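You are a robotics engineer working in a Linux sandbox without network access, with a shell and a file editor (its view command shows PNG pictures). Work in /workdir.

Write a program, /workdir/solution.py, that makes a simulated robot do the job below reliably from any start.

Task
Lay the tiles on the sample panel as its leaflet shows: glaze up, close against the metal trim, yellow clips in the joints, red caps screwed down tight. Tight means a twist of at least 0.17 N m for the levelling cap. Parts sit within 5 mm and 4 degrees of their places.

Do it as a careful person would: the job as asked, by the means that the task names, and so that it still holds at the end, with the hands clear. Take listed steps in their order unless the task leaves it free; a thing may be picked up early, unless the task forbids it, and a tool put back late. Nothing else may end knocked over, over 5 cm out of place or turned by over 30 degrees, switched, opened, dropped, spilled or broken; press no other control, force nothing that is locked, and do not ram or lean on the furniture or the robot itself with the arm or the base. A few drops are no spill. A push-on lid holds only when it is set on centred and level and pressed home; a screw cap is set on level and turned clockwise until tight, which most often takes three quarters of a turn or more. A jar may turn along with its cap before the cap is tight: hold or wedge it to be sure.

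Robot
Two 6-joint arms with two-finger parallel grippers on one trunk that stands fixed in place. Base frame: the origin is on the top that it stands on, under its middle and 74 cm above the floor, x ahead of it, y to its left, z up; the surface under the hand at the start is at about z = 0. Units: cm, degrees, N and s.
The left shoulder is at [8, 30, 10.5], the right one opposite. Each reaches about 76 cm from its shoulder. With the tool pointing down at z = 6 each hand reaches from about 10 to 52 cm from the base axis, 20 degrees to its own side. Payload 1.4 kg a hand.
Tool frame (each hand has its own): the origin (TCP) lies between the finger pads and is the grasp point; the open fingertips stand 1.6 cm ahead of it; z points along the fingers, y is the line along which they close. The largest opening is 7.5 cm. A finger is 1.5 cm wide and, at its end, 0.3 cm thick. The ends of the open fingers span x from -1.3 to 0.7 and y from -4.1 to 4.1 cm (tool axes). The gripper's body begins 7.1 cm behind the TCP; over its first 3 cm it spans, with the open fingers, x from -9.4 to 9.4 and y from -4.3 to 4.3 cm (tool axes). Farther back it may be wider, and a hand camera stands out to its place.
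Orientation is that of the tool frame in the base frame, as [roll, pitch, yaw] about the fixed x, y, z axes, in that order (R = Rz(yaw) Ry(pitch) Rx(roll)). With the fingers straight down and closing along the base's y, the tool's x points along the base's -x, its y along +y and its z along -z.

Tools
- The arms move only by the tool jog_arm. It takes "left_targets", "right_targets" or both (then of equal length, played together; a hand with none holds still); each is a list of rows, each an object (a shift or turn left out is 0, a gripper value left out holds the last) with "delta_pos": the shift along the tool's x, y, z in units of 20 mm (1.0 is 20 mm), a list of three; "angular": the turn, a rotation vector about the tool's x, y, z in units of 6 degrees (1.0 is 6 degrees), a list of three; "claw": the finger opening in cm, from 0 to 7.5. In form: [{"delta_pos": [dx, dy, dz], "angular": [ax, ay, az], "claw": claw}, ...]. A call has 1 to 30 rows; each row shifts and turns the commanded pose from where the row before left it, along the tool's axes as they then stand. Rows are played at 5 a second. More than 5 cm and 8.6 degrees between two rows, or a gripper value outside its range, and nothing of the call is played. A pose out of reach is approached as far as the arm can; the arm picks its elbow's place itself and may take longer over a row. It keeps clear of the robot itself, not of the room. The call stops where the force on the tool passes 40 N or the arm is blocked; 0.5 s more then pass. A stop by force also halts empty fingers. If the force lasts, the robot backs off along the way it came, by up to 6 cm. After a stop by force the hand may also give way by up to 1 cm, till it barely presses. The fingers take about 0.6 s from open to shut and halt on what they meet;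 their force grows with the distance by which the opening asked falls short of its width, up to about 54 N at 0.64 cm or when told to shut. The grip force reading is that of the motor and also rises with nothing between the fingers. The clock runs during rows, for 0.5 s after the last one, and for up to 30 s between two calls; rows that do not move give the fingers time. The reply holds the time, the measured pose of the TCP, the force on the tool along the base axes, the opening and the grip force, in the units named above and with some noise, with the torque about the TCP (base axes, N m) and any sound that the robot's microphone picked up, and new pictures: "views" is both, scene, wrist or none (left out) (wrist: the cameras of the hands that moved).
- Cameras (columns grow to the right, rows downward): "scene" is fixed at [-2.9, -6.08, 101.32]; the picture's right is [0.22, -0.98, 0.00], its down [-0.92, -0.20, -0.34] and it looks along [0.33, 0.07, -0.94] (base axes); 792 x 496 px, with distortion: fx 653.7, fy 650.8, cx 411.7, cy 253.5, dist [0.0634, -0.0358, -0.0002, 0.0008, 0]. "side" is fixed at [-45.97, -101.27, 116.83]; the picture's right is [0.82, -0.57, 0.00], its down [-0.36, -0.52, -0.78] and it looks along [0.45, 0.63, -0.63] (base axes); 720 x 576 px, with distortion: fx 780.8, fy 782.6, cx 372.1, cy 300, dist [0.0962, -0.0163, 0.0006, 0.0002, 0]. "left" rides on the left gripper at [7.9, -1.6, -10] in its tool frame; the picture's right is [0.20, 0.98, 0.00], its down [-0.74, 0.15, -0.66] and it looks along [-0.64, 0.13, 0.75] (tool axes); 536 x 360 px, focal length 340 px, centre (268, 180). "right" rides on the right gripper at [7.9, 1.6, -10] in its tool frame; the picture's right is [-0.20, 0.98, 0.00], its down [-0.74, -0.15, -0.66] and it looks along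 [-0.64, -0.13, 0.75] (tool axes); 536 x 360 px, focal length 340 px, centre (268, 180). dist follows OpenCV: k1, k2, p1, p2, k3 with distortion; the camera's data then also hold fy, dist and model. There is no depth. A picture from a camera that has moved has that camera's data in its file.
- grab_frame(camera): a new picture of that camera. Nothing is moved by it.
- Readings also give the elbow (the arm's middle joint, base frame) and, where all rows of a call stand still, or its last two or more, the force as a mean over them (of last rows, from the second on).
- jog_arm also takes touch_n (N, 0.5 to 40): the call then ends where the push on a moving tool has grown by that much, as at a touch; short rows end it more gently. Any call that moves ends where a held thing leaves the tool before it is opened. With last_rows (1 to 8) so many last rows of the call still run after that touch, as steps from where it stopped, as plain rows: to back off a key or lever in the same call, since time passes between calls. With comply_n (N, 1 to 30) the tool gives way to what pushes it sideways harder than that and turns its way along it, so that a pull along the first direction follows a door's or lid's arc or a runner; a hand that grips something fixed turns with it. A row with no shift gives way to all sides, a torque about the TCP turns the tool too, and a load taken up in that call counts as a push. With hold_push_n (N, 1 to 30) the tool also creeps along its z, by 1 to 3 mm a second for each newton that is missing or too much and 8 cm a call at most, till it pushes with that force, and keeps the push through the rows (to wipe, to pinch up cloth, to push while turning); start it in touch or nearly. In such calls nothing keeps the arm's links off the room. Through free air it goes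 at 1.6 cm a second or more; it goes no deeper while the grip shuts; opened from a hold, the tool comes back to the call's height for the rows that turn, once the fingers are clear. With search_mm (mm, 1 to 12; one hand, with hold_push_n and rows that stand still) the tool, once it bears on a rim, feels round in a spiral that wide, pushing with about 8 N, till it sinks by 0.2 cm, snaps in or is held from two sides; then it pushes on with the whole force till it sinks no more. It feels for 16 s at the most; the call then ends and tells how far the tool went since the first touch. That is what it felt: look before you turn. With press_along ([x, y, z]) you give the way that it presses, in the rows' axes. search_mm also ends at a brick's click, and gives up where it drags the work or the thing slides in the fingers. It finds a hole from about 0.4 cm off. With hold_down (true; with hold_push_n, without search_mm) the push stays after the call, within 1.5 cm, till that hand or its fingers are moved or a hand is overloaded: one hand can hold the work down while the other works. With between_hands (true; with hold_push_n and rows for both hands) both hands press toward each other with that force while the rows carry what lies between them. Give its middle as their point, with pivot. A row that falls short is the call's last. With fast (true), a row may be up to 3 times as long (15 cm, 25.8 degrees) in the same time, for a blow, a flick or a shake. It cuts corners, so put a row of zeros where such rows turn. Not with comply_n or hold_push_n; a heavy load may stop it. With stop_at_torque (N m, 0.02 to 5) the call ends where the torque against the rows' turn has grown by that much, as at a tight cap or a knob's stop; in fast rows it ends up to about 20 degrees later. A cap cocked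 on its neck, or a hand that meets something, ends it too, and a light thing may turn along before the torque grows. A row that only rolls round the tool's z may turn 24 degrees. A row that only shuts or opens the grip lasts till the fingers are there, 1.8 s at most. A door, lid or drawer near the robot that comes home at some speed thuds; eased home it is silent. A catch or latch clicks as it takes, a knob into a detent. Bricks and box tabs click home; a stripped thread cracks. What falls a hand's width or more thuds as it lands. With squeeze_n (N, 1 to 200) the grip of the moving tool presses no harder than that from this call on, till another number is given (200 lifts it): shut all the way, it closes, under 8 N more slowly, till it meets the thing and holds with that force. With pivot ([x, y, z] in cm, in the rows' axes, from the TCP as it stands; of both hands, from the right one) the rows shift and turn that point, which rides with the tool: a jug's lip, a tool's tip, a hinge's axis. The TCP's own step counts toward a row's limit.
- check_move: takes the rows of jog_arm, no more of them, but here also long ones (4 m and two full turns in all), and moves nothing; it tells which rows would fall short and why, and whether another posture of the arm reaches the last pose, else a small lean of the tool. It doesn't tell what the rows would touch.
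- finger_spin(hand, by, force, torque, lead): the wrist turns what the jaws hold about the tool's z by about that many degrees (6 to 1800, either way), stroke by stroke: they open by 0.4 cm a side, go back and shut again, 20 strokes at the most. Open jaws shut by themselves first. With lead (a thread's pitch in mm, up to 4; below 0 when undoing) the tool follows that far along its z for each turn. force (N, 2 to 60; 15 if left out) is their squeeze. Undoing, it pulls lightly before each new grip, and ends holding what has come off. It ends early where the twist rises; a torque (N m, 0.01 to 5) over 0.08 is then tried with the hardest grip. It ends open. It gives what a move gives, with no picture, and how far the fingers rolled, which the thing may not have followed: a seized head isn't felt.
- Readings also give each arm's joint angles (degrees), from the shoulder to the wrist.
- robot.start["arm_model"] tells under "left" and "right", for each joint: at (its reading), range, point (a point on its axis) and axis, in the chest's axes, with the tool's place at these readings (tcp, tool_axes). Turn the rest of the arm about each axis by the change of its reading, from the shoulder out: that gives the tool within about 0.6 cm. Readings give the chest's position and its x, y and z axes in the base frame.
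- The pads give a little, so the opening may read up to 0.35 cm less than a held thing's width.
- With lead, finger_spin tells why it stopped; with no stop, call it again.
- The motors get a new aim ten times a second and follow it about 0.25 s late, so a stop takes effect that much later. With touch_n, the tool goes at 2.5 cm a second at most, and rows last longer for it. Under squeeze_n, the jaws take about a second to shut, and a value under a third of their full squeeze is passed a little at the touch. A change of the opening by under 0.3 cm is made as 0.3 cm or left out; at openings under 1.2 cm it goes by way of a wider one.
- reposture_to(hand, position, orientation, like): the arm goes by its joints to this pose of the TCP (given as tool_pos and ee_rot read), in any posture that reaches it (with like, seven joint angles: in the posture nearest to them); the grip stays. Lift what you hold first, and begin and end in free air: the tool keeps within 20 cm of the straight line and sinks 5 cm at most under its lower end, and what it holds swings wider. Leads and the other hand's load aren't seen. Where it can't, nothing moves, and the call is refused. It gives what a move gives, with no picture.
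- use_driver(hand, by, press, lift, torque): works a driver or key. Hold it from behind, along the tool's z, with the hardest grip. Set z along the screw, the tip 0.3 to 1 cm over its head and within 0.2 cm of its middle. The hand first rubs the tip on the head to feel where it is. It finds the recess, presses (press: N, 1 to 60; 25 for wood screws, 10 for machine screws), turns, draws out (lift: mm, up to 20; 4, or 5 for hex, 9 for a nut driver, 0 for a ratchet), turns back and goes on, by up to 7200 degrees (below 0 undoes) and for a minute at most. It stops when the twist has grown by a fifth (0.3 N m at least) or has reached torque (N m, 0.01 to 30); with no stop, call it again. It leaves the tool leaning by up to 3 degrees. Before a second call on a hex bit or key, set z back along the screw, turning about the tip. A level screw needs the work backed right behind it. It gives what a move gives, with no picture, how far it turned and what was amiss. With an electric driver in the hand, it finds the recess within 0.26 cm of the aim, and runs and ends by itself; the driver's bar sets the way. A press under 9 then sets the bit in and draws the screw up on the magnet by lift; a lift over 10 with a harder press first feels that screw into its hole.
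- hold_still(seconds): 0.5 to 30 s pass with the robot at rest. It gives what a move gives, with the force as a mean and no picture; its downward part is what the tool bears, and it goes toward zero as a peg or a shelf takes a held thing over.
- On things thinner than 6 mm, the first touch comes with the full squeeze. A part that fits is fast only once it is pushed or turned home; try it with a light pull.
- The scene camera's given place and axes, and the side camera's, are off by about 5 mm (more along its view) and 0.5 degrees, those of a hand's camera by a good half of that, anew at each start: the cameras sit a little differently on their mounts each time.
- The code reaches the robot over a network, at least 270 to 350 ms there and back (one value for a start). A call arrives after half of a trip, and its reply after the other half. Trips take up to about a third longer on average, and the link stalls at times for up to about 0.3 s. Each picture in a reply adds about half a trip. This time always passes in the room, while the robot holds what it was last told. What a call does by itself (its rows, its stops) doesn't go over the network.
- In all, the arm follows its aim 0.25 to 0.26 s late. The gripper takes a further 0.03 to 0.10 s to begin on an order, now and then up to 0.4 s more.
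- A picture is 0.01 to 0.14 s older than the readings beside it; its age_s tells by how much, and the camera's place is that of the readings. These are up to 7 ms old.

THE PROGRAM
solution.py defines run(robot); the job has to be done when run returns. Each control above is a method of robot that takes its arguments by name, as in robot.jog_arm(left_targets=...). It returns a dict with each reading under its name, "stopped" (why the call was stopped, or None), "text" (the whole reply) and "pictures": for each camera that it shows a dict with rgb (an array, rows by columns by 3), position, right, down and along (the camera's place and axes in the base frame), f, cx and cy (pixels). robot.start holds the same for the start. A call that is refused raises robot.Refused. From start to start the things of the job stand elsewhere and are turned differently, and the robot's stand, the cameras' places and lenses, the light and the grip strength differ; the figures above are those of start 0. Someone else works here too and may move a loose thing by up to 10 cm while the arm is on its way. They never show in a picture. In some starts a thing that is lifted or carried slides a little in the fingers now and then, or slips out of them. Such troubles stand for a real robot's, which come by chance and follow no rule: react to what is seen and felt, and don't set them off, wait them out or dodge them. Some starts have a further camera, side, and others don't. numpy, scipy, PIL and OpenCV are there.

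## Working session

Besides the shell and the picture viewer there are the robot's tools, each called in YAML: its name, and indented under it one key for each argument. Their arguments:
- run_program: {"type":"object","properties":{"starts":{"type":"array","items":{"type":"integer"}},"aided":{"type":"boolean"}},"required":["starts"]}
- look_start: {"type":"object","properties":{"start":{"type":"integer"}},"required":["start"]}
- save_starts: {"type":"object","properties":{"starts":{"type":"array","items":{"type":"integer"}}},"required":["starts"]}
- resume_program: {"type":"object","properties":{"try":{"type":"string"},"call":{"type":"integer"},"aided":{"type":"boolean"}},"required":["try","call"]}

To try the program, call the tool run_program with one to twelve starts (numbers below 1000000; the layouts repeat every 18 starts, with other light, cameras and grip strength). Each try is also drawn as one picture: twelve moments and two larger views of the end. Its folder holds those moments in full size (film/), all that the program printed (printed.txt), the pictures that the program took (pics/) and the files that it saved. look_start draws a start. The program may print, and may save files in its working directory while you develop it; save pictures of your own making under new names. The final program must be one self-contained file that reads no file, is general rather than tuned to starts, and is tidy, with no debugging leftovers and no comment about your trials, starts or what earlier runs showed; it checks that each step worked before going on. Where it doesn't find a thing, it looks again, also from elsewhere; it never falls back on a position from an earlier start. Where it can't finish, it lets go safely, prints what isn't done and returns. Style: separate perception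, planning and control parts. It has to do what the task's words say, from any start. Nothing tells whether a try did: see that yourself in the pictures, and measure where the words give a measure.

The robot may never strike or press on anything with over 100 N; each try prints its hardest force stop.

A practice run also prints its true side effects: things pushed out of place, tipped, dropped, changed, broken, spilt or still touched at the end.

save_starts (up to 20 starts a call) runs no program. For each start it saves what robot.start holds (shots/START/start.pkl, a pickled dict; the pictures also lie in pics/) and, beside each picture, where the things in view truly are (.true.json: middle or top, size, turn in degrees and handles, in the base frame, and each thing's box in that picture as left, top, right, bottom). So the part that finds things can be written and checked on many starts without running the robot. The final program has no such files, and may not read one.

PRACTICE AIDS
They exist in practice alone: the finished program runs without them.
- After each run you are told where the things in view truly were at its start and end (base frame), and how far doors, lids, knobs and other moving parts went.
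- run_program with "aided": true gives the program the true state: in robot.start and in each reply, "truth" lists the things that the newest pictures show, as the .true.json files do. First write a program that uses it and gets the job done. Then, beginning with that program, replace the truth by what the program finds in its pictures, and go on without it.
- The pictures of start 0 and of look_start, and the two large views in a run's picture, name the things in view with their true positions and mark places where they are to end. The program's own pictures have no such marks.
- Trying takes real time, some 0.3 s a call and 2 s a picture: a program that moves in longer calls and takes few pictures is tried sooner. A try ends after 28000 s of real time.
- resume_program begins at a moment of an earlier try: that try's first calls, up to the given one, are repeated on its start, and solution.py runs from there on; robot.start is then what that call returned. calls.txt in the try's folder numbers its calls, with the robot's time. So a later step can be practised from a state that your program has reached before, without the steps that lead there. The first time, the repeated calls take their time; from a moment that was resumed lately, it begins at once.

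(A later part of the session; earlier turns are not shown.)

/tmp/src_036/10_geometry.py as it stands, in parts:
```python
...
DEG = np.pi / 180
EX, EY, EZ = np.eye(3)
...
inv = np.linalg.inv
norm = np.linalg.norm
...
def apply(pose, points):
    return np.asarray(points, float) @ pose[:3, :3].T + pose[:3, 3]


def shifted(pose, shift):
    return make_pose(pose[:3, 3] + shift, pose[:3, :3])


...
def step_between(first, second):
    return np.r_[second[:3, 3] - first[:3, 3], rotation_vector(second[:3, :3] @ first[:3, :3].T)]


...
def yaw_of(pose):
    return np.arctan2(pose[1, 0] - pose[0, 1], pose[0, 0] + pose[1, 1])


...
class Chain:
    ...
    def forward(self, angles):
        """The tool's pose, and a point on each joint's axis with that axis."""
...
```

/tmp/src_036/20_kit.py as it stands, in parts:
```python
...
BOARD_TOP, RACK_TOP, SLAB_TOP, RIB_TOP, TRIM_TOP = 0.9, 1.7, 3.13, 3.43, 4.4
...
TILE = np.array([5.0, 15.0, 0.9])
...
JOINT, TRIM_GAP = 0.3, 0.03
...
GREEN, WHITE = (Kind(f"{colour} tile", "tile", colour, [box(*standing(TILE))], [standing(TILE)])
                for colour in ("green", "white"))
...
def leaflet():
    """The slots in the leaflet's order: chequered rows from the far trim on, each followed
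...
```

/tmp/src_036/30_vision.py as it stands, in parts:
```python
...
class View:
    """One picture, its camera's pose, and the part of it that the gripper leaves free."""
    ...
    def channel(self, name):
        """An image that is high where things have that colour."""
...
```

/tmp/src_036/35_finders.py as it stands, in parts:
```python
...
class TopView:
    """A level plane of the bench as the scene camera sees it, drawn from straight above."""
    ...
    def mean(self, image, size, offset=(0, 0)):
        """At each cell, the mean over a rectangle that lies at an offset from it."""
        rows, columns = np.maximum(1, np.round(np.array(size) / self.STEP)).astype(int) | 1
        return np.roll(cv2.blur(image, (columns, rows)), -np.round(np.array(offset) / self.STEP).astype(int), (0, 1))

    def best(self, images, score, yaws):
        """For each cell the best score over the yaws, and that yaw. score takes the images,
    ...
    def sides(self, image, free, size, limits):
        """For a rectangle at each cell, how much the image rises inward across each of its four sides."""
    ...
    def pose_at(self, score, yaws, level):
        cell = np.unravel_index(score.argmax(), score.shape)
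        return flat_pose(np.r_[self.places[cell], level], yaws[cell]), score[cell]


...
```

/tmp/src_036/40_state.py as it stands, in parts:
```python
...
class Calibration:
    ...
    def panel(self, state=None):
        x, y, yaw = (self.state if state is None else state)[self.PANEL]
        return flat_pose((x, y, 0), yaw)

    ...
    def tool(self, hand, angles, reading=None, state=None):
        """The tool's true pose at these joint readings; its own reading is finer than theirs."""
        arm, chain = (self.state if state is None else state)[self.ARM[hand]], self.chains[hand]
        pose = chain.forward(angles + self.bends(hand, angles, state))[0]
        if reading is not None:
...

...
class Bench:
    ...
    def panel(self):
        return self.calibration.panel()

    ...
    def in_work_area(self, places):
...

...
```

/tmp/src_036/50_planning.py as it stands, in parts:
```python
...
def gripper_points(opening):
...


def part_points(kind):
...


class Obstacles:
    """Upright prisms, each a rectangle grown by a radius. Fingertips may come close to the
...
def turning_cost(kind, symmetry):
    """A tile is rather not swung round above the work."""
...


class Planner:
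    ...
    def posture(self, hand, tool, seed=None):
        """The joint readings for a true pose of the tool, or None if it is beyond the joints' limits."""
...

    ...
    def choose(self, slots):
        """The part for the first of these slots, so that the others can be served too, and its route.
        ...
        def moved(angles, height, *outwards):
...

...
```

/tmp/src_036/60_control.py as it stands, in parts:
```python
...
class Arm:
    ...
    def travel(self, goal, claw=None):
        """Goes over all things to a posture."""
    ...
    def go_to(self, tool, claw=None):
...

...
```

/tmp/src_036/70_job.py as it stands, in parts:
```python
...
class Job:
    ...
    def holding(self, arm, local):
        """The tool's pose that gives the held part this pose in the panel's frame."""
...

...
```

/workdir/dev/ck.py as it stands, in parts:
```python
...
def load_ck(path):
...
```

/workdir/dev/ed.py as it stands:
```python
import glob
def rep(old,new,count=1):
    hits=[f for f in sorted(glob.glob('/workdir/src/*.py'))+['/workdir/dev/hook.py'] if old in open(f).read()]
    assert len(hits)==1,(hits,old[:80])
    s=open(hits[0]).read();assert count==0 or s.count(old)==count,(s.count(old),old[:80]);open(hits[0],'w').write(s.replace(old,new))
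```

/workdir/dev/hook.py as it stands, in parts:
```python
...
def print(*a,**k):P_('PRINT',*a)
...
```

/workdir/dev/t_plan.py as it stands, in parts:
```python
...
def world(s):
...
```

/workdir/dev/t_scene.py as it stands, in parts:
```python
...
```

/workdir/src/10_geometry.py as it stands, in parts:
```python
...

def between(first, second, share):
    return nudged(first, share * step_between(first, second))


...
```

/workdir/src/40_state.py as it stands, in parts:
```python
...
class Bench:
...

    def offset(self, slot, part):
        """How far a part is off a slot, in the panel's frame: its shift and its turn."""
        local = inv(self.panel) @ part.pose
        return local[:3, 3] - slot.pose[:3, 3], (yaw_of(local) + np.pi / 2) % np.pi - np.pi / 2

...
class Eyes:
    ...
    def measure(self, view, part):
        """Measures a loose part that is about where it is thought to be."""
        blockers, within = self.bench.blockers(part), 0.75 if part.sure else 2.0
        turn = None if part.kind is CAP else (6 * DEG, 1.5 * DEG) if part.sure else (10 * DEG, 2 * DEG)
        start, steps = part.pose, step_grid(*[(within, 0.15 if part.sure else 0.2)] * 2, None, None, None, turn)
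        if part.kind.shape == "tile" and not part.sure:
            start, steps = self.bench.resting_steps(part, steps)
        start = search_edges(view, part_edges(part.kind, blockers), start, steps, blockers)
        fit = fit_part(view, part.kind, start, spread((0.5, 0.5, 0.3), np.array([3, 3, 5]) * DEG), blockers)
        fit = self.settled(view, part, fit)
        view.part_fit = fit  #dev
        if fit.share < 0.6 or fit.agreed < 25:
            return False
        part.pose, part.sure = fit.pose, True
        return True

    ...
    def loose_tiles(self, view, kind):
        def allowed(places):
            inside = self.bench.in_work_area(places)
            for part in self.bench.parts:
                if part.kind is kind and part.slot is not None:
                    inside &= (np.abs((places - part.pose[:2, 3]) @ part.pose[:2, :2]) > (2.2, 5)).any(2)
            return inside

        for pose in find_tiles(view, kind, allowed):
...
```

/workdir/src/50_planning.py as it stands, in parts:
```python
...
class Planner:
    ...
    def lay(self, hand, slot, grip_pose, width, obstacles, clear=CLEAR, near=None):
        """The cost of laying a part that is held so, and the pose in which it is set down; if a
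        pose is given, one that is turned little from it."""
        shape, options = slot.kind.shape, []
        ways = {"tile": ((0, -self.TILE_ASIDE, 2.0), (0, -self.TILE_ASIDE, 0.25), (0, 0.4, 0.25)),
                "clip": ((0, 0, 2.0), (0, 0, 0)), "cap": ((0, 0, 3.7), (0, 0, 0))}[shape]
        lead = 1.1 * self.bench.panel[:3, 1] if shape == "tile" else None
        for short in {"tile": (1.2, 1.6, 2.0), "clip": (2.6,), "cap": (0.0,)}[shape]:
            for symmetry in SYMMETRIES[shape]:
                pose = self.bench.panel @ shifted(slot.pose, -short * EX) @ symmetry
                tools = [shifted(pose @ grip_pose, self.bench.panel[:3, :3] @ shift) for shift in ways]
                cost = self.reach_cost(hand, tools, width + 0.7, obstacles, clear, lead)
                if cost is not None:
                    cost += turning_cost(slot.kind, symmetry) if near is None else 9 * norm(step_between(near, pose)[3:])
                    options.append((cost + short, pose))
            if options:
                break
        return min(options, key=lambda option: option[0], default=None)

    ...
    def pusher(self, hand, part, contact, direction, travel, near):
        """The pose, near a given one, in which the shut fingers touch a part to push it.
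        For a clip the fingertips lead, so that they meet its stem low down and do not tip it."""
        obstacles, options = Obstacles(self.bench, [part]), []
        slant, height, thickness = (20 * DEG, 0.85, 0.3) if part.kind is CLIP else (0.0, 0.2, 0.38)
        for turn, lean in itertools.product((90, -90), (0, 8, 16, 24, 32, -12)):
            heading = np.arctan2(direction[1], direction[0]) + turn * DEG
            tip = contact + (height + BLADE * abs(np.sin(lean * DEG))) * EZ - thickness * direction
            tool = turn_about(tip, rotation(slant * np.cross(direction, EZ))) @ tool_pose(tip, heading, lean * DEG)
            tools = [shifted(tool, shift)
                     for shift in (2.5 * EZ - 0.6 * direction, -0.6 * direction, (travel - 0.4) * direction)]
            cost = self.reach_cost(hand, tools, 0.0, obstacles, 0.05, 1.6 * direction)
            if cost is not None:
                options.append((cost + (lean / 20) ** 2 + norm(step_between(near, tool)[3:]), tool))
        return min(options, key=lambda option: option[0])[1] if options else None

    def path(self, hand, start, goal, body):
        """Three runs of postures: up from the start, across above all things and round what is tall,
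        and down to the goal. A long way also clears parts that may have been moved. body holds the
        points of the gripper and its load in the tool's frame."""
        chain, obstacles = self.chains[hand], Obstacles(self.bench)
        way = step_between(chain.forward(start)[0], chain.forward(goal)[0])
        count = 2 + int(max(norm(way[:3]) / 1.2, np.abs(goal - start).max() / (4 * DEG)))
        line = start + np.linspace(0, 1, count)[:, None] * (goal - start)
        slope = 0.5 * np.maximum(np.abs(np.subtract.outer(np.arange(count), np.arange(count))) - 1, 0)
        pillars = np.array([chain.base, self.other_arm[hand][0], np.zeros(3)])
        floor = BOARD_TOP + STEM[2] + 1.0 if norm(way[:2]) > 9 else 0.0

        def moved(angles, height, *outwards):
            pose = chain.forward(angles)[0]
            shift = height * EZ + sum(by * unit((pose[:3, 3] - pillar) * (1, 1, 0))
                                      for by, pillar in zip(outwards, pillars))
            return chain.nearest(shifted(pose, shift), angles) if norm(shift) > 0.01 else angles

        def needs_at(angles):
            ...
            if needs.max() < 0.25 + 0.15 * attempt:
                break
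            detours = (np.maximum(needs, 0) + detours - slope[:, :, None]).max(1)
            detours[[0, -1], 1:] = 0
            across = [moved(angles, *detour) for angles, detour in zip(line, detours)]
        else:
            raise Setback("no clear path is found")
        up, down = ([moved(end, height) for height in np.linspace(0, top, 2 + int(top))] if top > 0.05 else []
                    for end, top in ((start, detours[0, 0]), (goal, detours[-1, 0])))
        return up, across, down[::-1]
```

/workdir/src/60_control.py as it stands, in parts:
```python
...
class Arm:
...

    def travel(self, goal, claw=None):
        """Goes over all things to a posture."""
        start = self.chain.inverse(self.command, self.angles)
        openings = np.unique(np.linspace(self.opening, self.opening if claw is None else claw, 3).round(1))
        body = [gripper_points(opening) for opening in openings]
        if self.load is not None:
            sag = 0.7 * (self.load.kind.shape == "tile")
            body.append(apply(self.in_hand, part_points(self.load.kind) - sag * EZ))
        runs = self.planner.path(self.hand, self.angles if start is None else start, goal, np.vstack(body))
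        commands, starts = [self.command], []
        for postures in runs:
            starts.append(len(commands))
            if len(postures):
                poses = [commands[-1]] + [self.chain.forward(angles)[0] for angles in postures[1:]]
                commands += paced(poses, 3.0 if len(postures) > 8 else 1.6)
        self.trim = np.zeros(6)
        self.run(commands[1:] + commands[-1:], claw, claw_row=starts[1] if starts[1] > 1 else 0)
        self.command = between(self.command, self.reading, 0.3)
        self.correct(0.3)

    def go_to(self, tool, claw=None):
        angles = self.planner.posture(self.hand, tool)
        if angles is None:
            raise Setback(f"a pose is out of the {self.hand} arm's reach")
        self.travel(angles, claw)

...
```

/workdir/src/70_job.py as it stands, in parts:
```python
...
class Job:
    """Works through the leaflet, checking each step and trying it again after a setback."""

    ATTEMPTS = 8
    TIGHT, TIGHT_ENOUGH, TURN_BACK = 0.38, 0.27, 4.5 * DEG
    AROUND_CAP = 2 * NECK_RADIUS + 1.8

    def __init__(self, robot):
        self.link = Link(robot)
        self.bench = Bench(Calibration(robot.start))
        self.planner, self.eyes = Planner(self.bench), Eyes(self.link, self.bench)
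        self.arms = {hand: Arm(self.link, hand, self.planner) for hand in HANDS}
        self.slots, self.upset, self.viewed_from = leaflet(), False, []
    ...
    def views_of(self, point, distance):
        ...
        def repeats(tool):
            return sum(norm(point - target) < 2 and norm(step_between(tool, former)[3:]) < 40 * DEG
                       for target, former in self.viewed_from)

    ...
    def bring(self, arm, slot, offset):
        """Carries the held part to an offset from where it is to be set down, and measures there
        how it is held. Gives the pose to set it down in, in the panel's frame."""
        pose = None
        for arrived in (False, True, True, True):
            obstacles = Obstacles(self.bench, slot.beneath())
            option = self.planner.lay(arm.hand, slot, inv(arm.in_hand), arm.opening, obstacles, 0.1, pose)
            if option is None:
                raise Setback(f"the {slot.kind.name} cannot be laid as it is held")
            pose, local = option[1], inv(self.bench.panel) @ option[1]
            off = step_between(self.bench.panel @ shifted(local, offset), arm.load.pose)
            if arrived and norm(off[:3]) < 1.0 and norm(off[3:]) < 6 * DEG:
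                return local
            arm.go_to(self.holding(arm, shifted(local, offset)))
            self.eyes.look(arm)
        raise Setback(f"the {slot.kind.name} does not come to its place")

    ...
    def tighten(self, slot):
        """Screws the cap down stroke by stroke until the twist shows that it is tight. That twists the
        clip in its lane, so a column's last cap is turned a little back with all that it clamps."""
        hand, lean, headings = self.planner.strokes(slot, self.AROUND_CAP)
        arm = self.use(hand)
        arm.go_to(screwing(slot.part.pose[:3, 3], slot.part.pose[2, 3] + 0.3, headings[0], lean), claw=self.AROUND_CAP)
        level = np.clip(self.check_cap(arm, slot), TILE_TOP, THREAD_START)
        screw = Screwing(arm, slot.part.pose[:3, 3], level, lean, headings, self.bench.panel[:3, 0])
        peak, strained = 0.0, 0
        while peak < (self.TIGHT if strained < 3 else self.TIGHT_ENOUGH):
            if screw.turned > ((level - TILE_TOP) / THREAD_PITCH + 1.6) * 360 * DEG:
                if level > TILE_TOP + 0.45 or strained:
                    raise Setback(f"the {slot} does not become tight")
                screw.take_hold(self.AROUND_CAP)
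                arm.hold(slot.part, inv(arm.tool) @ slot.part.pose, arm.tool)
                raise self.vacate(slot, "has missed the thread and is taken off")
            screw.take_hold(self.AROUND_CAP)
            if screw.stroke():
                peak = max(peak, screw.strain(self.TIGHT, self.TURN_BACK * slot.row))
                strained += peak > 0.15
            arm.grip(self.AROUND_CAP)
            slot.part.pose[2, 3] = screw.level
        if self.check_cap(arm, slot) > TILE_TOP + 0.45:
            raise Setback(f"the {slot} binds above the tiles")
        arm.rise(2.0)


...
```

```bash
cd /workdir; for r in 037_start13 037_start10 037_start3; do echo == $r; grep -n "checkpoint.*\(row 3, right\|cap\)\|strain" runs/$r/log.txt | cut -c1-90; n=$(grep "checkpoint white tile of row 3, right" runs/$r/log.txt | head -1 | sed 's/^\[\([0-9]*\).*/\1/'); python dev/hist.py $r $((n-2)); done
```

```text
== 037_start13
255:[454 902] == checkpoint white tile of row 3, right
280:[534 1097] strain from 64 to 47 turned 1127 peak 0.41
283:[537 1100] == checkpoint cap of row 1, left
294:[599 1254] strain from 69 to 49 turned 1125 peak 0.41
297:[602 1258] == checkpoint cap of row 1, right
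308:[672 1424] strain from 74 to 43 turned 1135 peak 0.41
311:[675 1428] == checkpoint cap of row 2, left
322:[734 1582] strain from 59 to 43 turned 1125 peak 0.39
325:[737 1586] == checkpoint cap of row 2, right
488 T1L(0.1 0 0 tilt2) T2L(0.2 0 1 tilt1) c1L(0.1 -0.1 1 tilt2)
490 T1L(0.1 0 0) T2L(0.2 0 1) c1L(0.1 -0.1 1)
494 c1L(0.2 -0.1 1 tilt1)
495 c1L(0.1 0 -3)
496 T2L(0.1 -0.1 2) c1L(0.1 0 -2)
499 c1L(0.1 0 0 tilt1)
500 T3L(0.2 0 0) T3R(0.1 0.1 0) c1L(0.1 0 -3)
505 c1L(0.2 0 0 tilt1)
506 T2L(0.1 -0.1 1) c1L(0.2 0 -3 tilt1)
507 c1L(0.1 0 0)
510 T2L(0.2 -0.1 1) c1L(0.2 0 0 tilt1)
511 T2L(0.1 0 1) c1L(0.2 0 -3)
512 c1L(0.1 0 -3)
515 c1L(0.2 0 -1 tilt1)
516 c1L(0.2 0 -3)
517 c1L(0.1 0 -3)
520 T2L(0.1 -0.1 2) c1L(0.2 0 -1 tilt1)
521 T2L(0.1 0 1) c1L(0.2 0 -3)
522 c1L(0.1 0 -2)
524 T2L(0.1 0 2) c2L(0.2 -0.1 1) c1L(0.2 0 0 tilt1)
525 T2L(0.1 -0.1 1) c2R(0.3 0 0) c1L(0.1 0 -3)
526 T2L(0.1 0 1) T2R(0.2 0.2 2) c1L(0.2 0 -3)
527 T2L(0.1 0 0)
528 T1L(0.1 0 0 tilt1) T2L(0.1 0 0 tilt1) c2L(0.2 -0.1 0) c1L(0.2 0 -4 tilt1)
529 c2L(0.2 0 0)
530 T1L(0.1 0 0) T2L(0.1 0 0) c1L(0.2 0 -4)
532 PANEL 38.6 19.5 -90 T1L(0 0 0) T1R(0 0.2 0) T2L(0 0 0) T2R(0.1 0.2 2) T3L(0.1 0 0) T3R(0 0.1 0) c2R(0.2 0 0) c1R(0 0 0) c2L(0.1 0 0) c1L(0.1 0 -4)
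534 c2L(0.1 -0.1 0)
553 c1R(0.1 0 0 tilt1)
555 c1R(0.1 0 0)
561 c1R(0.1 0 -3 tilt1) c1L(0.1 0 -3)
562 c1R(0 0 -3)
566 T2R(0.1 0.2 1) c1R(0.1 0 0)
567 c1R(0.1 0 -3) c2L(0.1 0 0)
572 c1R(0.1 0 -1)
573 c1R(0.1 0 -3)
574 c1R(0.1 0 -2)
576 T2R(0.1 0.2 2) c1R(0.1 0 0 tilt1)
577 c1R(0.1 0 -3)
580 c1R(0.1 0 -2 tilt1)
581 c1R(0.1 0 -3)
584 T2R(0 0.2 2) c1R(0.1 0 -2 tilt1)
585 c1R(0.1 0 -3)
586 c1R(0.1 0 -2)
588 T2R(0 0.2 1) c2R(0.2 0 1) c1R(0.1 0 -2 tilt1)
589 T1R(0 0.2 0 tilt1) T2R(0 0.2 1 tilt1) c2R(0.1 0 1)
590 T1R(0 0.2 0) T2R(0 0.2 0) c2R(0.1 0 0) c1R(0.1 0 -3)
592 T1R(0 0.2 0 tilt1) T2R(0 0.3 0 tilt1) c2R(0 0 0) c1R(0.1 0 -3 tilt1)
594 T2R(0 0.3 -1 tilt1)
595 c1R(0.1 0 -4 tilt1)
598 T1R(0 0.2 0) T2R(0 0.3 -1) c1R(0.1 0 -4)
608 T2R(0 0.3 0)
618 c2L(0.1 -0.1 0)
625 c2L(0.1 -0.1 0 tilt1)
626 T2L(0 0 1) c1R(0.1 0 -3) c2L(0.1 0 -3)
627 c2L(0.1 0 -1)
631 c2L(0.2 0 0 tilt1)
632 T1L(0.1 0 0) T2L(0.1 0 1) c2L(0.1 0 -3)
636 c2L(0.2 0 -3 tilt1)
637 c2L(0.1 0 -3)
641 c2L(0.2 0 -3 tilt1)
642 T2R(0 0.2 0) c2L(0.2 0 -3)
646 c2L(0.2 0 -3 tilt1)
647 c2L(0.2 0 -3)
650 T3L(0.1 0 -1) c2L(0.1 0 -2)
651 c2L(0.2 0 -3)
652 c2L(0.1 0 -2)
656 c2L(0.2 0 -1)
657 c2L(0.2 0 -2)
662 c2R(0.1 0 0)
663 c2L(0.2 0 -3)
665 T3R(0.1 0.1 0)
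666 c1L(0.2 0 -3)
667 T1R(0.1 0.2 0) c2L(0.3 0 -3)
669 c1L(0.2 0 -2)
671 T1L(0 0 0) T1R(0 0.1 0) T2L(0.1 -0.1 1) T3L(0.1 0 0) c1R(0.1 -0.1 -3) c2L(0.2 0 -3) c1L(0.1 0 -2)
672 T1R(0.1 0.1 0) T2L(0.1 0 1) T3L(0.1 -0.1 0)
673 T3L(0.1 0 0) c1R(0.1 0 -3) c2L(0.3 0 -3)
688 c2R(0.1 0 0 tilt1)
689 T1L(0.1 0 0) c2R(0.1 0 0)
690 c2L(0.2 0 -3)
691 c2R(0.1 0.1 0)
696 T1R(0.1 0.2 0) T2R(0.1 0.2 0) c2R(0.2 0 0 tilt1)
697 c2R(0.2 0 -3) c1R(0.1 0 -2) c2L(0.3 0 -3)
698 T2R(0.1 0.2 1)
702 c2R(0.1 0 -2 tilt1)
703 c2R(0.2 0 -3) c2L(0.3 0 -2)
706 c2R(0.2 0 0 tilt1)
707 c2R(0.2 0 -3 tilt1)
708 c2R(0.2 0 -3)
710 c2R(0.2 0 -1 tilt1)
711 c2R(0.2 0 -3 tilt1)
712 c2R(0.2 0 -3)
714 c2R(0.3 0 1 tilt1)
715 c2R(0.2 0 -3)
719 c2R(0.2 0 -1)
720 T3R(0.1 0.2 -1) c2R(0.3 0 -3)
721 c2R(0.2 0 -2)
723 c2R(0.3 0 -2 tilt1)
724 c2R(0.3 0 -3)
725 T3R(0.2 0.2 -1)
726 T2R(0.2 0.2 1) c1R(0.2 0 -2)
730 c2R(0.3 0 -4)
731 PANEL 38.7 19.5 -90 T1L(0 0 0) T1R(0 0.1 0) T2L(0 0 1) T2R(0.1 0.1 1) T3L(0 0 0) T3R(0.1 0.2 -1) c2R(0.2 0 -4) c1R(0.1 -0.1 -2) c2L(0.2 0 -2) c1L(0 0 -2)
733 T1R(-0.2 0.3 1) T2R(-0.1 0.1 3) T3R(-0.1 0.1 1) c2R(0.1 -0.1 -2) c1R(-0.1 0 -1) c1L(0.1 0 -2)
734 T2R(-0.1 0.2 3)
END T1L(0 0 0) T1R(-0.2 0.3 1) T2L(0 0 1) T2R(-0.1 0.2 3) T3L(0 0 0) T3R(-0.1 0.1 1) c1L(0.1 0 -2) c1R(-0.1 0 -1) c2L(0.2 0 -2) c2R(0.1 -0.1 -2)
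== 037_start10
243:[434 851] == checkpoint white tile of row 3, right
262:[501 1025] strain from 66 to 48 turned 1125 peak 0.41
265:[504 1029] == checkpoint cap of row 1, left
276:[562 1176] strain from -99 to -117 turned 1120 peak 0.41
279:[565 1180] == checkpoint cap of row 1, right
300:[637 1358] strain from 62 to 45 turned 1122 peak 0.39
303:[640 1362] == checkpoint cap of row 2, left
314:[701 1518] strain from 78 to 66 turned 1133 peak 0.41
317:[704 1522] == checkpoint cap of row 2, right
457 T2L(0.2 -0.1 1) c1L(0.2 0.1 0 tilt1)
459 c1L(0.1 0 0)
464 c1L(0.2 0 0 tilt1)
465 c1L(0.1 0 -3)
466 c1L(0.1 0 -2)
469 c1L(0.2 0 -2 tilt1)
470 T2L(0.1 -0.1 2) c1L(0.2 0 -3 tilt1) c2L(0.3 -0.1 1)
471 c1L(0.1 0 -3)
473 T2L(0.1 -0.1 1) c1L(0.2 0 -2 tilt1)
474 c1L(0.2 0 -3)
475 T2L(0.1 -0.1 2) c1L(0.1 0 -2)
477 c1L(0.1 0 -1 tilt1)
478 T2L(0.1 0 2) c1L(0.2 0 -3)
479 T2L(0.1 -0.1 2) c1L(0.1 0 -2)
482 c1L(0.2 0 -1 tilt1)
483 c1L(0.2 0 -3)
484 c1L(0.1 0 -2)
487 T2L(0.1 0 2) c1L(0.2 0 -1 tilt1)
488 c1L(0.2 0 -3)
489 T2L(0.1 0 1) c1L(0.1 0 -2)
491 c1L(0.2 0 0)
492 c1L(0.2 0 -3)
494 T1L(0.1 0 0 tilt1) T2L(0.1 0 1 tilt1) c1L(0.2 0 -3 tilt1) c2L(0.2 -0.1 0)
496 T2L(0.1 0 0 tilt1) c1L(0.2 0 -4 tilt1)
497 PANEL 38.6 4.5 -90 T1L(0 0 0 tilt1) T1R(0 0 0) T2L(0 0 0 tilt1) T2R(0.1 0.1 1) T3L(0.1 0 0) T3R(0.1 0.1 0) c1L(0.1 0 -4 tilt1) c2L(0.1 -0.1 0) c1R(0.1 0 0) c2R(0.2 -0.1 1)
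500 T1L(0 0 0) T2L(0 0 0) c1L(0.1 0 -4)
519 c1R(0.1 0.1 0)
520 c1R(0.1 0 0 tilt1)
521 c1R(0.1 0 0)
526 c1R(0.1 -0.1 0 tilt1)
527 T2R(0.1 0.2 1) c1L(0.1 0 -3) c1R(0.1 0 -3)
528 c1R(0.1 0 -2)
532 c1R(0.1 0 -3 tilt1)
533 c1R(0.1 0 -2)
537 c1R(0.1 0 -3 tilt1)
538 c1R(0.1 0 -2)
541 c1R(0.1 0 -3 tilt1)
542 c1R(0.1 0 0)
545 c1R(0.1 0 -3 tilt1)
546 c1R(0.1 0 -2)
549 c1R(0.1 0 -3 tilt1)
550 c1R(0.1 0 -2)
552 T2R(0.1 0.2 2)
553 T1R(0 0 0 tilt1) T2R(0.1 0.2 1 tilt1) c1R(0.1 0 -3 tilt1)
555 T2R(0 0.2 0 tilt1) c2R(0.1 0 0)
556 c1R(0.1 0 -4 tilt1)
559 T2R(0 0.3 -1 tilt1)
560 T1L(0.1 0 0) c2R(0.1 0 -1)
562 T2R(0 0.2 -1 tilt1) c2R(0.1 0 0)
563 T1R(0 0 0) T2R(0 0.2 0) c1R(0.1 0 -4)
593 c2L(0.1 0 0)
594 c2L(0.1 0 0 tilt1)
596 T3L(0.1 0 -1) c2L(0.1 0 -2)
601 c2L(0.2 0 -1 tilt1)
602 T2L(0.1 0 1) c2L(0.2 0 -3) c1R(0.1 0 -3)
603 c2L(0.1 0 -3)
606 c2L(0.2 0 -1 tilt1)
607 c2L(0.2 0 -3)
610 c2L(0.2 0 -1 tilt1)
611 c2L(0.2 0 -3)
614 c2L(0.2 0 -1 tilt1)
615 c2L(0.2 0 -3)
618 c2L(0.2 0 -1 tilt1)
619 T3R(0.1 0.2 0) c2L(0.2 0 -3)
623 c2L(0.2 0 -3 tilt1) c2R(0.1 0 -1)
624 c2L(0.2 0 -2)
626 T3L(0.1 0 -1 tilt1) c2L(0.2 0 -1 tilt1)
627 c1L(0.2 0 -2) c2L(0.2 0 -2 tilt1)
628 T3L(0.2 0 -1) T3R(0.1 0.1 0) c2L(0.2 0 -2)
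629 T1L(0.1 0 0 tilt1) T2L(0.1 0 1 tilt1) T3L(0.2 0 -1 tilt1) c1L(0.2 0 -2 tilt1) c2L(0.2 0 -2 tilt1)
631 c2L(0.3 0 -3 tilt1)
632 T1L(0.1 0 0) T2L(0.2 0 1 tilt1)
633 c1L(0.2 0 -2)
634 T2L(0.2 0 1)
635 T3L(0.2 0 -1) c2L(0.3 0 -3)
636 T2L(0.1 0 2) T3L(0.2 0 0) c1L(0.1 0 -2)
653 c2R(0.1 0 0)
654 T1R(0.1 0 0) T2R(0.1 0.2 0) c2R(0.1 -0.1 0)
662 c2R(0.1 0 -3 tilt1)
663 c2R(0.1 0 -3)
666 c2R(0.2 0.1 0 tilt1)
667 T3R(0.1 0.1 -1) c2R(0.2 0 -3 tilt1)
668 c2R(0.1 0 -2)
671 c2R(0.2 0 -1)
672 T3R(0.1 0.2 -1) c2R(0.2 0 -3 tilt1)
673 c2R(0.1 0 -2)
675 T3R(0.1 0.1 -1) c2R(0.1 0.1 0 tilt1)
676 T3R(0.1 0.2 0) c2R(0.2 0 -3 tilt1)
677 c2R(0.1 -0.1 -1)
680 c2R(0.2 0 1 tilt1)
681 c2R(0.2 -0.1 -3 tilt1)
682 T3R(0.2 0.2 0) c2R(0.2 0 -2)
685 c2R(0.2 0 -1 tilt1)
686 T3R(0.2 0.2 -1) c2R(0.2 0 -3)
687 c2R(0.2 0 -2)
691 c2R(0.2 0 -2 tilt1)
692 T2R(0.1 0.2 1) c1R(0.1 0 -2) c2R(0.2 0 -3)
693 c1R(0.2 0 -3)
694 PANEL 38.7 4.5 -90 T1L(0 0 0) T1R(0 0 0) T2R(0 0.2 1) T3L(0.1 0 0) T3R(0.1 0.2 -1) c1L(0 0 -2) c2L(0.2 0 -3) c1R(0.1 0 -2) c2R(0.1 0 -3)
697 T3R(0.1 0.3 -1) c2R(0.1 0 -4)
698 T2R(0.1 0.2 1)
700 T1R(-0.2 0.1 1) T2R(-0.1 0.2 3) T3R(-0.1 0.1 1) c1R(-0.2 0.1 -1) c2R(0.1 -0.1 -2)
701 T1R(-0.2 0.2 1) T3R(-0.1 0 2) c2R(0.1 -0.1 -1)
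END T1L(0 0 0) T1R(-0.2 0.2 1) T2L(0.1 0 2) T2R(-0.1 0.2 3) T3L(0.1 0 0) T3R(-0.1 0 2) c1L(0 0 -2) c1R(-0.2 0.1 -1) c2L(0.2 0 -3) c2R(0.1 -0.1 -1)
== 037_start3
274:[494 970] == checkpoint white tile of row 3, right
289:[560 1142] strain from 70 to 41 turned 1133 peak 0.38
292:[563 1145] == checkpoint cap of row 1, left
303:[621 1288] strain from -92 to -104 turned 1117 peak 0.41
306:[624 1292] == checkpoint cap of row 1, right
317:[684 1441] strain from 66 to 53 turned 1125 peak 0.41
320:[687 1444] == checkpoint cap of row 2, left
357:[790 1709] strain from 85 to 72 turned 1126 peak 0.38
360:[793 1712] == checkpoint cap of row 2, right
514 T2L(0.1 0 1) c2R(0.3 0 1) c1L(0.1 0 1) c2L(0.2 -0.1 1)
521 c1L(0.2 0 0 tilt1)
522 c2R(0.3 0 0) c1L(0.2 0 -3 tilt1)
523 c1L(0.1 0 -2)
526 c1L(0.2 0 -1 tilt1)
527 c1L(0.2 0 -3 tilt1)
528 c1L(0.1 0 -2)
530 c1L(0.2 0 -2 tilt1)
531 c1L(0.1 0 -3 tilt1)
532 c1L(0.1 0 -2)
534 c1L(0.2 0 -1 tilt1)
535 c1L(0.1 0 -3 tilt1)
536 c1L(0.1 0 -2)
539 c1L(0.2 0 -3 tilt1)
540 c1L(0.1 0 -2)
543 T2L(0.1 0 0) c1L(0.2 0 -3) c1R(0.2 0 0)
544 c1L(0.1 0 -2)
546 c1L(0.2 0 -1)
547 T2L(0.1 0 1) c1L(0.1 0 -3) c2L(0.2 0 1)
548 T2L(0.1 0 0) c1L(0.2 0 -3)
553 c1L(0.2 0 -4)
555 PANEL 38.6 9.5 -90 T1L(0 0 0) T1R(0 0 0) T3R(0 -0.1 0) T2R(0.1 0.3 1) T3L(-0.1 0 0) T2L(0 0 0) c2R(0.2 0 0) c1L(0.1 0 -4) c2L(0.1 0 1) c1R(0.1 0 0)
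580 c1R(0 0 1 tilt1)
581 c1R(0.1 0 1 tilt1)
582 c1R(0.1 0 1)
586 c1L(0.1 0 -3) c1R(0.1 -0.1 0 tilt1)
587 T2R(0 0.3 1) c2R(0.2 0 1) c1R(0.1 0 -3 tilt1)
588 c1R(0.1 0 -3)
591 c1R(0.1 -0.1 -1 tilt1)
592 c1R(0.1 0 -3 tilt1)
593 c1R(0.1 0 -3)
595 c1R(0.1 0 -2 tilt1)
596 c1R(0.1 0 -3)
599 c1R(0.1 -0.1 -1 tilt1)
600 T2R(0.1 0.3 1) c1R(0.1 0 -3)
603 T2R(0 0.3 1) c1R(0.1 -0.1 -1 tilt1)
604 T2R(0.1 0.3 1) c1R(0.1 0 -3)
605 c1R(0.1 0 -2)
608 c1R(0.1 0 -3 tilt1)
609 c1R(0.1 0 -2)
613 c1R(0.1 -0.1 -1 tilt1)
614 T2R(0 0.3 1) T3L(-0.1 0.1 0) c1R(0.1 0 -3)
615 T2R(0.1 0.3 1)
616 T2R(0 0.3 0) c2R(0.1 0 1)
617 T3L(0 0.1 0) c2R(0.1 0 0)
618 T2R(0.1 0.3 0) c1R(0.1 0 -4)
640 T1L(0 0 0 tilt1) T3L(0 0 0 tilt1) T2L(0.1 0 0 tilt1) c1L(0.1 0 -3 tilt1) c2L(0.1 0.1 0 tilt4) c1R(0.1 0 -3)
642 T1L(0 0 0) T3L(0 0 0) T2L(0.1 0 0) c1L(0.1 0 -3) c2L(0.1 -0.1 1)
647 c2L(0.2 -0.1 1 tilt1)
648 PANEL 38.6 9.6 -90 T1L(0 -0.1 0) T1R(0 -0.1 0) T2R(0.1 0.2 0) T3L(0 -0.1 0) T2L(0.1 -0.1 0) c2R(0.1 -0.1 0) c1L(0.1 -0.1 -3) c2L(0.2 -0.1 -3) c1R(0.1 -0.1 -3)
649 c2L(0.1 -0.1 -2)
652 T1L(0.1 -0.1 0) c2L(0.2 -0.1 1 tilt1)
653 c2L(0.2 -0.1 -3)
656 c2L(0.2 -0.1 0 tilt1)
657 T2L(0.1 -0.1 1) c2R(0.2 -0.1 0) c2L(0.2 -0.1 -3)
660 c2L(0.2 -0.1 -2 tilt1)
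661 T3L(0 0 0) c2L(0.2 -0.1 -3)
664 c2L(0.1 -0.1 -3)
665 c2L(0.2 -0.1 -3 tilt1)
666 c2L(0.2 -0.1 -3)
668 T3L(0 -0.1 0) c2L(0.2 -0.1 -2 tilt1)
669 T3L(0 0 0) c2L(0.2 -0.1 -3)
670 T1L(0 -0.1 0) T2L(0.1 -0.1 0) c2L(0 -0.1 -2)
674 c2L(0.2 -0.1 -3)
675 T3L(0 -0.1 0) T2L(0.1 -0.1 1)
676 T1L(0.1 -0.1 0) T3L(0 0 0)
679 T2R(0.1 0.2 1)
680 T3R(0.1 -0.1 0) c2L(0.2 -0.1 -4)
682 c1L(0.2 -0.1 -3)
683 T3L(0 -0.1 0) c1L(0.1 -0.1 -2) c2L(0.2 -0.1 -3)
684 PANEL 38.6 9.5 -90 T1L(0.1 0 0) T1R(0 0 0) T3R(0.1 0 0) T2R(0.1 0.3 1) T3L(0 0 0) T2L(0.1 0 1) c2R(0.2 0 0) c1L(0.1 0 -2) c2L(0.2 0 -3) c1R(0.1 0 -3)
730 PANEL 38.6 9.6 -90 T1L(0.1 -0.1 0) T1R(0 -0.1 0) T3R(0.1 -0.1 0) T2R(0.1 0.2 1) T3L(0 -0.1 0) T2L(0.1 -0.1 1) c2R(0.2 -0.1 0) c1L(0.1 -0.1 -2) c2L(0.2 -0.1 -3) c1R(0.1 -0.1 -3)
749 T1R(0.1 -0.1 0) c2R(0.2 -0.1 1)
750 c2R(0.2 -0.1 1 tilt1)
751 c2R(0.2 -0.1 1)
755 c2R(0.2 -0.1 1 tilt1)
756 c2R(0.2 -0.1 -3 tilt1)
757 c2R(0.2 -0.1 -3)
760 c2R(0.2 -0.1 -1)
761 c2R(0.2 -0.1 -3 tilt1)
762 c2R(0.2 -0.1 -3)
764 c2R(0.2 0 0)
765 c2R(0.2 -0.1 -3 tilt1)
766 c2R(0.2 -0.1 -3)
768 c2R(0.2 -0.1 -2 tilt1)
769 T3R(0 -0.1 0) c2R(0.2 -0.1 -3 tilt1)
770 c2R(0.2 -0.1 -3)
772 c2R(0.2 -0.1 -2 tilt1)
773 c2R(0.2 -0.1 -3 tilt1)
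774 c2R(0.2 -0.1 -2)
776 c2R(0.2 0 -1 tilt1) c1R(0.1 -0.1 -2)
777 T3R(0 -0.1 -1) c2R(0.2 -0.1 -3)
778 c2R(0.2 -0.1 -2)
780 c2R(0.3 0 -1)
781 T1R(0 -0.1 0) T3R(-0.1 -0.1 -1) c2R(0.2 -0.1 -3)
782 T1R(0.1 -0.1 0) T3R(0 -0.1 -1)
783 T3R(0 -0.1 -2)
784 c2R(0.2 -0.1 -4)
785 T3R(0 0 -2)
787 T2R(0.2 0.2 1)
789 T3R(0 -0.1 -2) T2R(0.1 0.1 1)
790 T2R(0.1 0.2 1)
791 c2R(0.2 -0.1 -3)
END T1L(0.1 -0.1 0) T1R(0.1 -0.1 0) T2L(0.1 -0.1 1) T2R(0.1 0.2 1) T3L(0 -0.1 0) T3R(0 -0.1 -2) c1L(0.1 -0.1 -2) c1R(0.1 -0.1 -2) c2L(0.2 -0.1 -3) c2R(0.2 -0.1 -3)
```

```bash
cd /workdir; cat > /tmp/e1.py <<'EOF'
import sys
sys.path.insert(0,'/workdir/dev')
from ed import rep
rep('''                    cost += turning_cost(slot.kind, symmetry) if near is None else 9 * norm(step_between(near, pose)[3:])
                    options.append((cost + short, pose))
''','''                    swing = turning_cost(slot.kind, symmetry) if near is None else 9 * angle_between(near, pose)
                    options.append((cost + swing + short, pose))
''')
rep('''def between(first, second, share):''','''def angle_between(first, second):
    return norm(step_between(first, second)[3:])


def between(first, second, share):''')
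rep('''options.append((cost + (lean / 20) ** 2 + norm(step_between(near, tool)[3:]), tool))''','''options.append((cost + (lean / 20) ** 2 + angle_between(near, tool), tool))''')
rep('''norm(point - target) < 2 and norm(step_between(tool, former)[3:]) < 40 * DEG''','''norm(point - target) < 2 and angle_between(tool, former) < 40 * DEG''')
rep('''    def path(self, hand, start, goal, body):
        """Three runs of postures: up from the start, across above all things and round what is tall,
        and down to the goal. A long way also clears parts that may have been moved. body holds the
        points of the gripper and its load in the tool's frame."""
        chain, obstacles = self.chains[hand], Obstacles(self.bench)
        way = step_between(chain.forward(start)[0], chain.forward(goal)[0])
        count = 2 + int(max(norm(way[:3]) / 1.2, np.abs(goal - start).max() / (4 * DEG)))
        line = start + np.linspace(0, 1, count)[:, None] * (goal - start)
        slope =''','''    def carrying(self, hand, slot, start, goal):
        """Postures between two poses of the tool that keep a tile over the bare ribs, behind all that is laid."""
        to_trim, left = self.bench.panel[:3, :2].T
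        way = (goal - start)[:3, 3] @ left
        if slot.kind.shape != "tile" or abs(way) < 8 or angle_between(start, goal) > 60 * DEG:
            return []
        behind = TILE[0] + JOINT if slot.column == 1 and way < 0 else 1.0
        tools = [between(start, goal, share) for share in np.linspace(0, 1, 6)]
        tools = [shifted(tool, -max(0.0, (tool - goal)[:3, 3] @ to_trim + behind) * to_trim) for tool in tools]
        return [angles for tool in tools if (angles := self.posture(hand, tool)) is not None]

    def path(self, hand, stations, body):
        """Three runs of postures: up from the first station, across above all things and round what is
        tall, and down to the last. A long way also clears parts that may have been moved. body holds
        the points of the gripper and its load in the tool's frame."""
        chain, obstacles, line = self.chains[hand], Obstacles(self.bench), [stations[0]]
        places = [chain.forward(angles)[0][:3, 3] for angles in stations]
        for first, second, way in zip(stations, stations[1:], np.diff(places, axis=0)):
            count = 2 + int(max(norm(way) / 1.2, np.abs(second - first).max() / (4 * DEG)))
            line += list(np.linspace(first, second, count)[1:])
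        count = len(line)
        slope =''')
rep('''1.0 if norm(way[:2]) > 9 else 0.0''','''1.0 if norm((places[-1] - places[0])[:2]) > 9 else 0.0''')
rep('''for end, top in ((start, detours[0, 0]), (goal, detours[-1, 0])))''','''for end, top in ((line[0], detours[0, 0]), (line[-1], detours[-1, 0])))''')
rep('''    def travel(self, goal, claw=None):
        """Goes over all things to a posture."""''','''    def travel(self, *stations, claw=None):
        """Goes over all things through some postures."""''')
rep('''self.planner.path(self.hand, self.angles if start is None else start, goal, np.vstack(body))''','''self.planner.path(self.hand, [self.angles if start is None else start, *stations], np.vstack(body))''')
rep('''    def go_to(self, tool, claw=None):''','''    def go_to(self, tool, claw=None, by=()):''')
rep('''        self.travel(angles, claw)''','''        self.travel(*by, angles, claw=claw)''')
rep('''            arm.go_to(self.holding(arm, shifted(local, offset)))
''','''            goal = self.holding(arm, shifted(local, offset))
            arm.go_to(goal, by=self.planner.carrying(arm.hand, slot, arm.tool, goal))
''')
rep('''TIGHT, TIGHT_ENOUGH, TURN_BACK = 0.38, 0.27, 4.5 * DEG''','''TIGHT, TIGHT_ENOUGH, TURN_BACK = 0.38, 0.27, (4.5 * DEG, 4.0 * DEG)''')
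rep('''self.TURN_BACK * slot.row''','''self.TURN_BACK[slot.column] * slot.row''')
rep('''        if fit.share < 0.6 or fit.agreed < 25:
            return False
        part.pose, part.sure = fit.pose, True''','''        if fit.share < 0.6 or fit.agreed < 25 or self.bench.taken(part.kind, fit.pose[:3, 3]):
            return False
        part.pose, part.sure = fit.pose, True''')
rep('''    def offset(self, slot, part):''','''    def taken(self, kind, places):
        """Where a part of this kind would be one that is laid already."""
        reach, taken = np.maximum(kind.corners.max(0)[:2] * (0.8, 0.6), 1.5), False
        for part in self.parts:
            if part.kind is kind and part.slot is not None:
                taken = taken | (np.abs((places[..., :2] - part.pose[:2, 3]) @ part.pose[:2, :2]) < reach).all(-1)
        return taken

    def offset(self, slot, part):''')
rep('''            inside = self.bench.in_work_area(places)
            for part in self.bench.parts:
                if part.kind is kind and part.slot is not None:
                    inside &= (np.abs((places - part.pose[:2, 3]) @ part.pose[:2, :2]) > (2.2, 5)).any(2)
            return inside
''','''            return self.bench.in_work_area(places) & np.logical_not(self.bench.taken(kind, places))
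''')
EOF
python /tmp/e1.py; grep -n "travel(" src/*.py; cat > dev/t_carry.py <<'EOF'
from t_plan import *
for s in map(int,sys.argv[1:]):
    d,cal,b,pl=world(s);slots=leaflet();print('start',s)
    for i,sl in enumerate(slots[:10]):
        part,hand,grip,pose=pl.choose([x for x in slots[i:] if x.kind is sl.kind])
        if hand and sl.kind.shape=='tile':
            part.held=True
            lay=pl.lay(hand,sl,grip.pose,grip.width,Obstacles(b));t0=shifted(part.pose@pose,2.2*EZ);t1=shifted(lay[1]@grip.pose,(0,-1.4,2))
            by=pl.carrying(hand,sl,t0,t1);ih=inv(grip.pose)
            body=np.vstack([gripper_points(5.0),apply(ih,part_points(sl.kind)-.7*EZ)])
            up,ac,dn=pl.path(hand,[pl.posture(hand,t0),*by,pl.posture(hand,t1)],body)
            P=np.array([(inv(b.panel)@cal.tool(hand,a)@ih)[:3,3] for a in ac])
            print(' ',sl,hand,len(by),' '.join('(%.0f,%.0f,%.1f)'%tuple(p) for p in P[np.linspace(0,len(P)-1,8).astype(int)]),'zmax %.1f'%P[:,2].max())
            part.held=False
        part.pose=b.panel@sl.pose;part.slot=sl
EOF
cd dev; time python t_carry.py 0 3 8 13
```

```text
src/60_control.py:200:    def travel(self, *stations, claw=None):
src/60_control.py:224:        self.travel(*by, angles, claw=claw)
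src/60_control.py:228:            self.travel(self.planner.parked(self.hand))
start 0
  green tile of row 1, left left 6 (-1,12,6.6) (-5,12,6.6) (-5,9,6.7) (-5,5,6.7) (-5,2,6.7) (-5,-3,6.7) (-5,-6,6.7) (-4,-9,6.6) zmax 6.7
  white tile of row 1, right right 6 (-1,-43,6.6) (-5,-43,6.6) (-5,-39,6.7) (-5,-36,6.7) (-5,-33,6.7) (-5,-30,6.7) (-5,-26,6.7) (-4,-24,6.6) zmax 6.7
  white tile of row 2, left left 6 (-18,-43,6.6) (-17,-40,6.7) (-16,-35,6.7) (-14,-29,6.6) (-13,-25,6.7) (-12,-19,6.7) (-11,-13,6.7) (-10,-9,6.6) zmax 6.7
  green tile of row 2, right left 6 (-9,12,6.6) (-14,11,6.6) (-14,5,6.6) (-14,-2,6.6) (-14,-9,6.6) (-14,-16,6.6) (-14,-22,6.6) (-9,-24,6.6) zmax 6.7
  green tile of row 3, left left 6 (-18,12,6.6) (-17,10,6.7) (-17,7,6.7) (-16,4,6.7) (-16,1,6.7) (-15,-3,6.7) (-15,-6,6.7) (-14,-9,8.1) zmax 8.1
  white tile of row 3, right right 6 (-9,-43,6.6) (-13,-43,6.6) (-15,-41,6.7) (-15,-37,6.7) (-15,-34,6.7) (-15,-31,6.7) (-15,-27,6.7) (-14,-24,8.4) zmax 8.4
start 3
  green tile of row 1, left left 6 (-1,12,6.6) (-5,12,6.6) (-5,9,6.7) (-5,5,6.7) (-5,2,6.7) (-5,-3,6.7) (-5,-6,6.7) (-4,-9,6.6) zmax 6.7
  white tile of row 1, right right 6 (-1,-43,6.6) (-5,-43,6.6) (-5,-39,6.7) (-5,-36,6.7) (-5,-33,6.7) (-5,-30,6.7) (-5,-26,6.7) (-4,-24,6.6) zmax 6.7
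  white tile of row 2, left left 6 (-18,-43,6.6) (-17,-40,6.7) (-16,-35,6.7) (-14,-29,6.6) (-13,-25,6.7) (-12,-19,6.7) (-11,-13,6.7) (-10,-9,6.6) zmax 6.7
  green tile of row 2, right left 6 (-9,12,6.6) (-14,11,6.6) (-14,5,6.6) (-14,-2,6.6) (-14,-9,6.6) (-14,-16,6.6) (-14,-22,6.6) (-9,-24,6.6) zmax 6.7
  green tile of row 3, left left 6 (-18,12,6.6) (-17,10,6.7) (-17,7,6.7) (-16,4,6.7) (-16,1,6.7) (-15,-3,6.7) (-15,-6,6.7) (-14,-9,8.1) zmax 8.1
  white tile of row 3, right right 6 (-9,-43,6.6) (-13,-43,6.6) (-15,-41,6.7) (-15,-37,6.7) (-15,-34,6.7) (-15,-31,6.7) (-15,-27,6.7) (-14,-24,8.4) zmax 8.4
start 8
  green tile of row 1, left left 6 (-1,12,6.6) (-5,12,6.6) (-5,8,6.7) (-5,5,6.7) (-5,1,6.7) (-5,-3,6.7) (-5,-7,6.7) (-4,-9,6.6) zmax 6.7
  white tile of row 1, right right 6 (-1,-43,6.6) (-5,-43,6.6) (-5,-40,6.7) (-5,-36,6.7) (-5,-34,6.7) (-5,-30,6.7) (-5,-27,6.7) (-4,-24,6.6) zmax 6.7
  white tile of row 2, left right 6 (-9,-43,6.6) (-10,-39,6.7) (-10,-34,6.7) (-10,-28,6.7) (-10,-24,6.6) (-10,-18,6.6) (-10,-12,6.7) (-9,-9,6.6) zmax 6.7
  green tile of row 2, right left 6 (-9,12,6.6) (-15,11,6.6) (-15,4,6.7) (-15,-3,6.7) (-15,-10,6.6) (-15,-17,6.6) (-15,-24,6.6) (-9,-24,6.6) zmax 6.7
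  green tile of row 3, left left 6 (-18,12,6.6) (-17,10,6.7) (-17,7,6.7) (-16,4,6.6) (-16,1,6.7) (-16,-3,6.7) (-16,-6,6.7) (-15,-9,6.6) zmax 6.7
  white tile of row 3, right right 6 (-18,-43,6.6) (-17,-41,6.7) (-17,-38,6.7) (-16,-35,6.7) (-16,-33,6.7) (-15,-30,6.7) (-15,-27,6.7) (-14,-24,8.4) zmax 8.4
start 13
  green tile of row 1, left left 6 (-1,12,6.6) (-4,12,6.6) (-5,9,6.7) (-5,6,6.7) (-5,2,6.7) (-5,-2,6.7) (-5,-6,6.7) (-4,-9,6.6) zmax 6.7
  white tile of row 1, right left 6 (-1,-43,6.6) (-3,-43,6.6) (-5,-41,6.7) (-5,-37,6.7) (-5,-34,6.7) (-5,-31,6.7) (-5,-27,6.7) (-4,-24,6.6) zmax 6.7
  white tile of row 2, left left 6 (-9,-43,6.6) (-10,-40,6.7) (-10,-34,6.7) (-10,-29,6.6) (-10,-24,6.6) (-10,-19,6.7) (-10,-13,6.7) (-9,-9,6.6) zmax 6.7
  green tile of row 2, right left 5 (-9,12,6.6) (-12,7,6.6) (-14,2,6.6) (-14,-4,6.6) (-14,-11,6.7) (-14,-17,6.6) (-14,-23,6.6) (-9,-24,6.6) zmax 6.7
  green tile of row 3, left left 6 (-18,12,6.6) (-17,10,6.7) (-17,7,6.7) (-16,4,6.7) (-16,1,6.7) (-15,-3,6.7) (-15,-6,6.7) (-14,-9,8.4) zmax 8.4
  white tile of row 3, right left 6 (-18,-43,6.6) (-17,-41,6.7) (-17,-38,6.7) (-16,-35,6.6) (-16,-33,6.7) (-16,-30,6.7) (-16,-27,6.7) (-15,-24,6.6) zmax 6.7
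real	0m40.679s
user	0m40.718s
sys	0m0.052s
```

```bash
cd /workdir/dev; cat > t_ft.py <<'EOF'
from ck import *
import sys
def go(run,pic,call):
    f=max((f for f in glob.glob(f'../runs/{run}/ck_*.pkl') if int(f[-7:-4])<=call),key=lambda f:int(f[-7:-4]))
    d,cal,b,slots,pl=load_ck(f)
    p=json.load(open(f'../runs/{run}/pics/{pic}_scene.json'));p['rgb']=cv2.imread(f'../runs/{run}/pics/{pic}_scene.png')[...,::-1]
    view=View(p)
    for kind in(GREEN,WHITE):
        top = TopView(view, RACK_TOP + TILE[2]);tint = view.channel("green")
        def score(colour, green, free):
            rises = top.sides(colour, free, TILE, (-0.1, 0.35))
            inside = top.mean(green, 0.7 * TILE[:2])
            return (rises.min(0) + rises.mean(0)) / 2 * ((inside > 0.12) == (kind is GREEN))
        scores, yaws = top.best((view.channel(kind.colour), tint, view.free), score, np.arange(-90, 90, 3) * DEG)
        scores*=b.in_work_area(top.places)&np.logical_not(b.taken(kind,top.places));o=''
        for i in range(5):
            pose,q=top.pose_at(scores,yaws,RACK_TOP);l=inv(b.panel)@pose
            o+=' (%.1f,%.1f,%.0f) %.2f'%(*l[:2,3],yaw_of(l)/DEG,q)
            scores *= (np.abs((top.places - pose[:2, 3]) @ pose[:2, :2]) > (3.5, 9)).any(2)
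        print(run,kind.name,o)
go('037_start8','271',231);go('037_start0','263',225);go('037_start27','272',234)
EOF
python t_ft.py
```

```text
037_start8 green tile  (-17.8,12.3,0) 0.35 (-3.5,1.4,21) 0.14 (-0.4,-7.6,-15) 0.11 (-4.7,-5.6,-42) 0.03 (1.1,-15.6,33) 0.03
037_start8 white tile  (-17.7,-42.7,0) 0.35 (-2.0,-28.6,0) 0.19 (7.0,-32.1,-6) 0.15 (-34.4,-49.8,-84) 0.15 (-6.6,-12.1,3) 0.14
037_start0 green tile  (-17.7,12.4,-0) 0.35 (-3.2,2.8,18) 0.12 (-0.3,-7.2,-15) 0.12 (1.4,-14.5,48) 0.03 (-4.5,-7.0,54) 0.01
037_start0 white tile  (-9.5,-43.2,-0) 0.35 (-15.7,4.9,-90) 0.20 (-39.4,-62.7,24) 0.19 (-0.6,-22.7,-9) 0.19 (-36.2,10.5,78) 0.16
037_start27 green tile  (-17.6,12.3,-0) 0.35 (-0.4,-7.0,-15) 0.11 (1.3,-14.5,48) 0.02 (-87.4,-90.0,-90) 0.00 (-87.4,-90.0,-90) 0.00
037_start27 white tile  (-9.5,-42.7,-0) 0.35 (-0.5,-22.2,12) 0.15 (-36.1,11.4,-87) 0.14 (-33.1,-47.4,-18) 0.13 (-39.9,16.9,-12) 0.13
```

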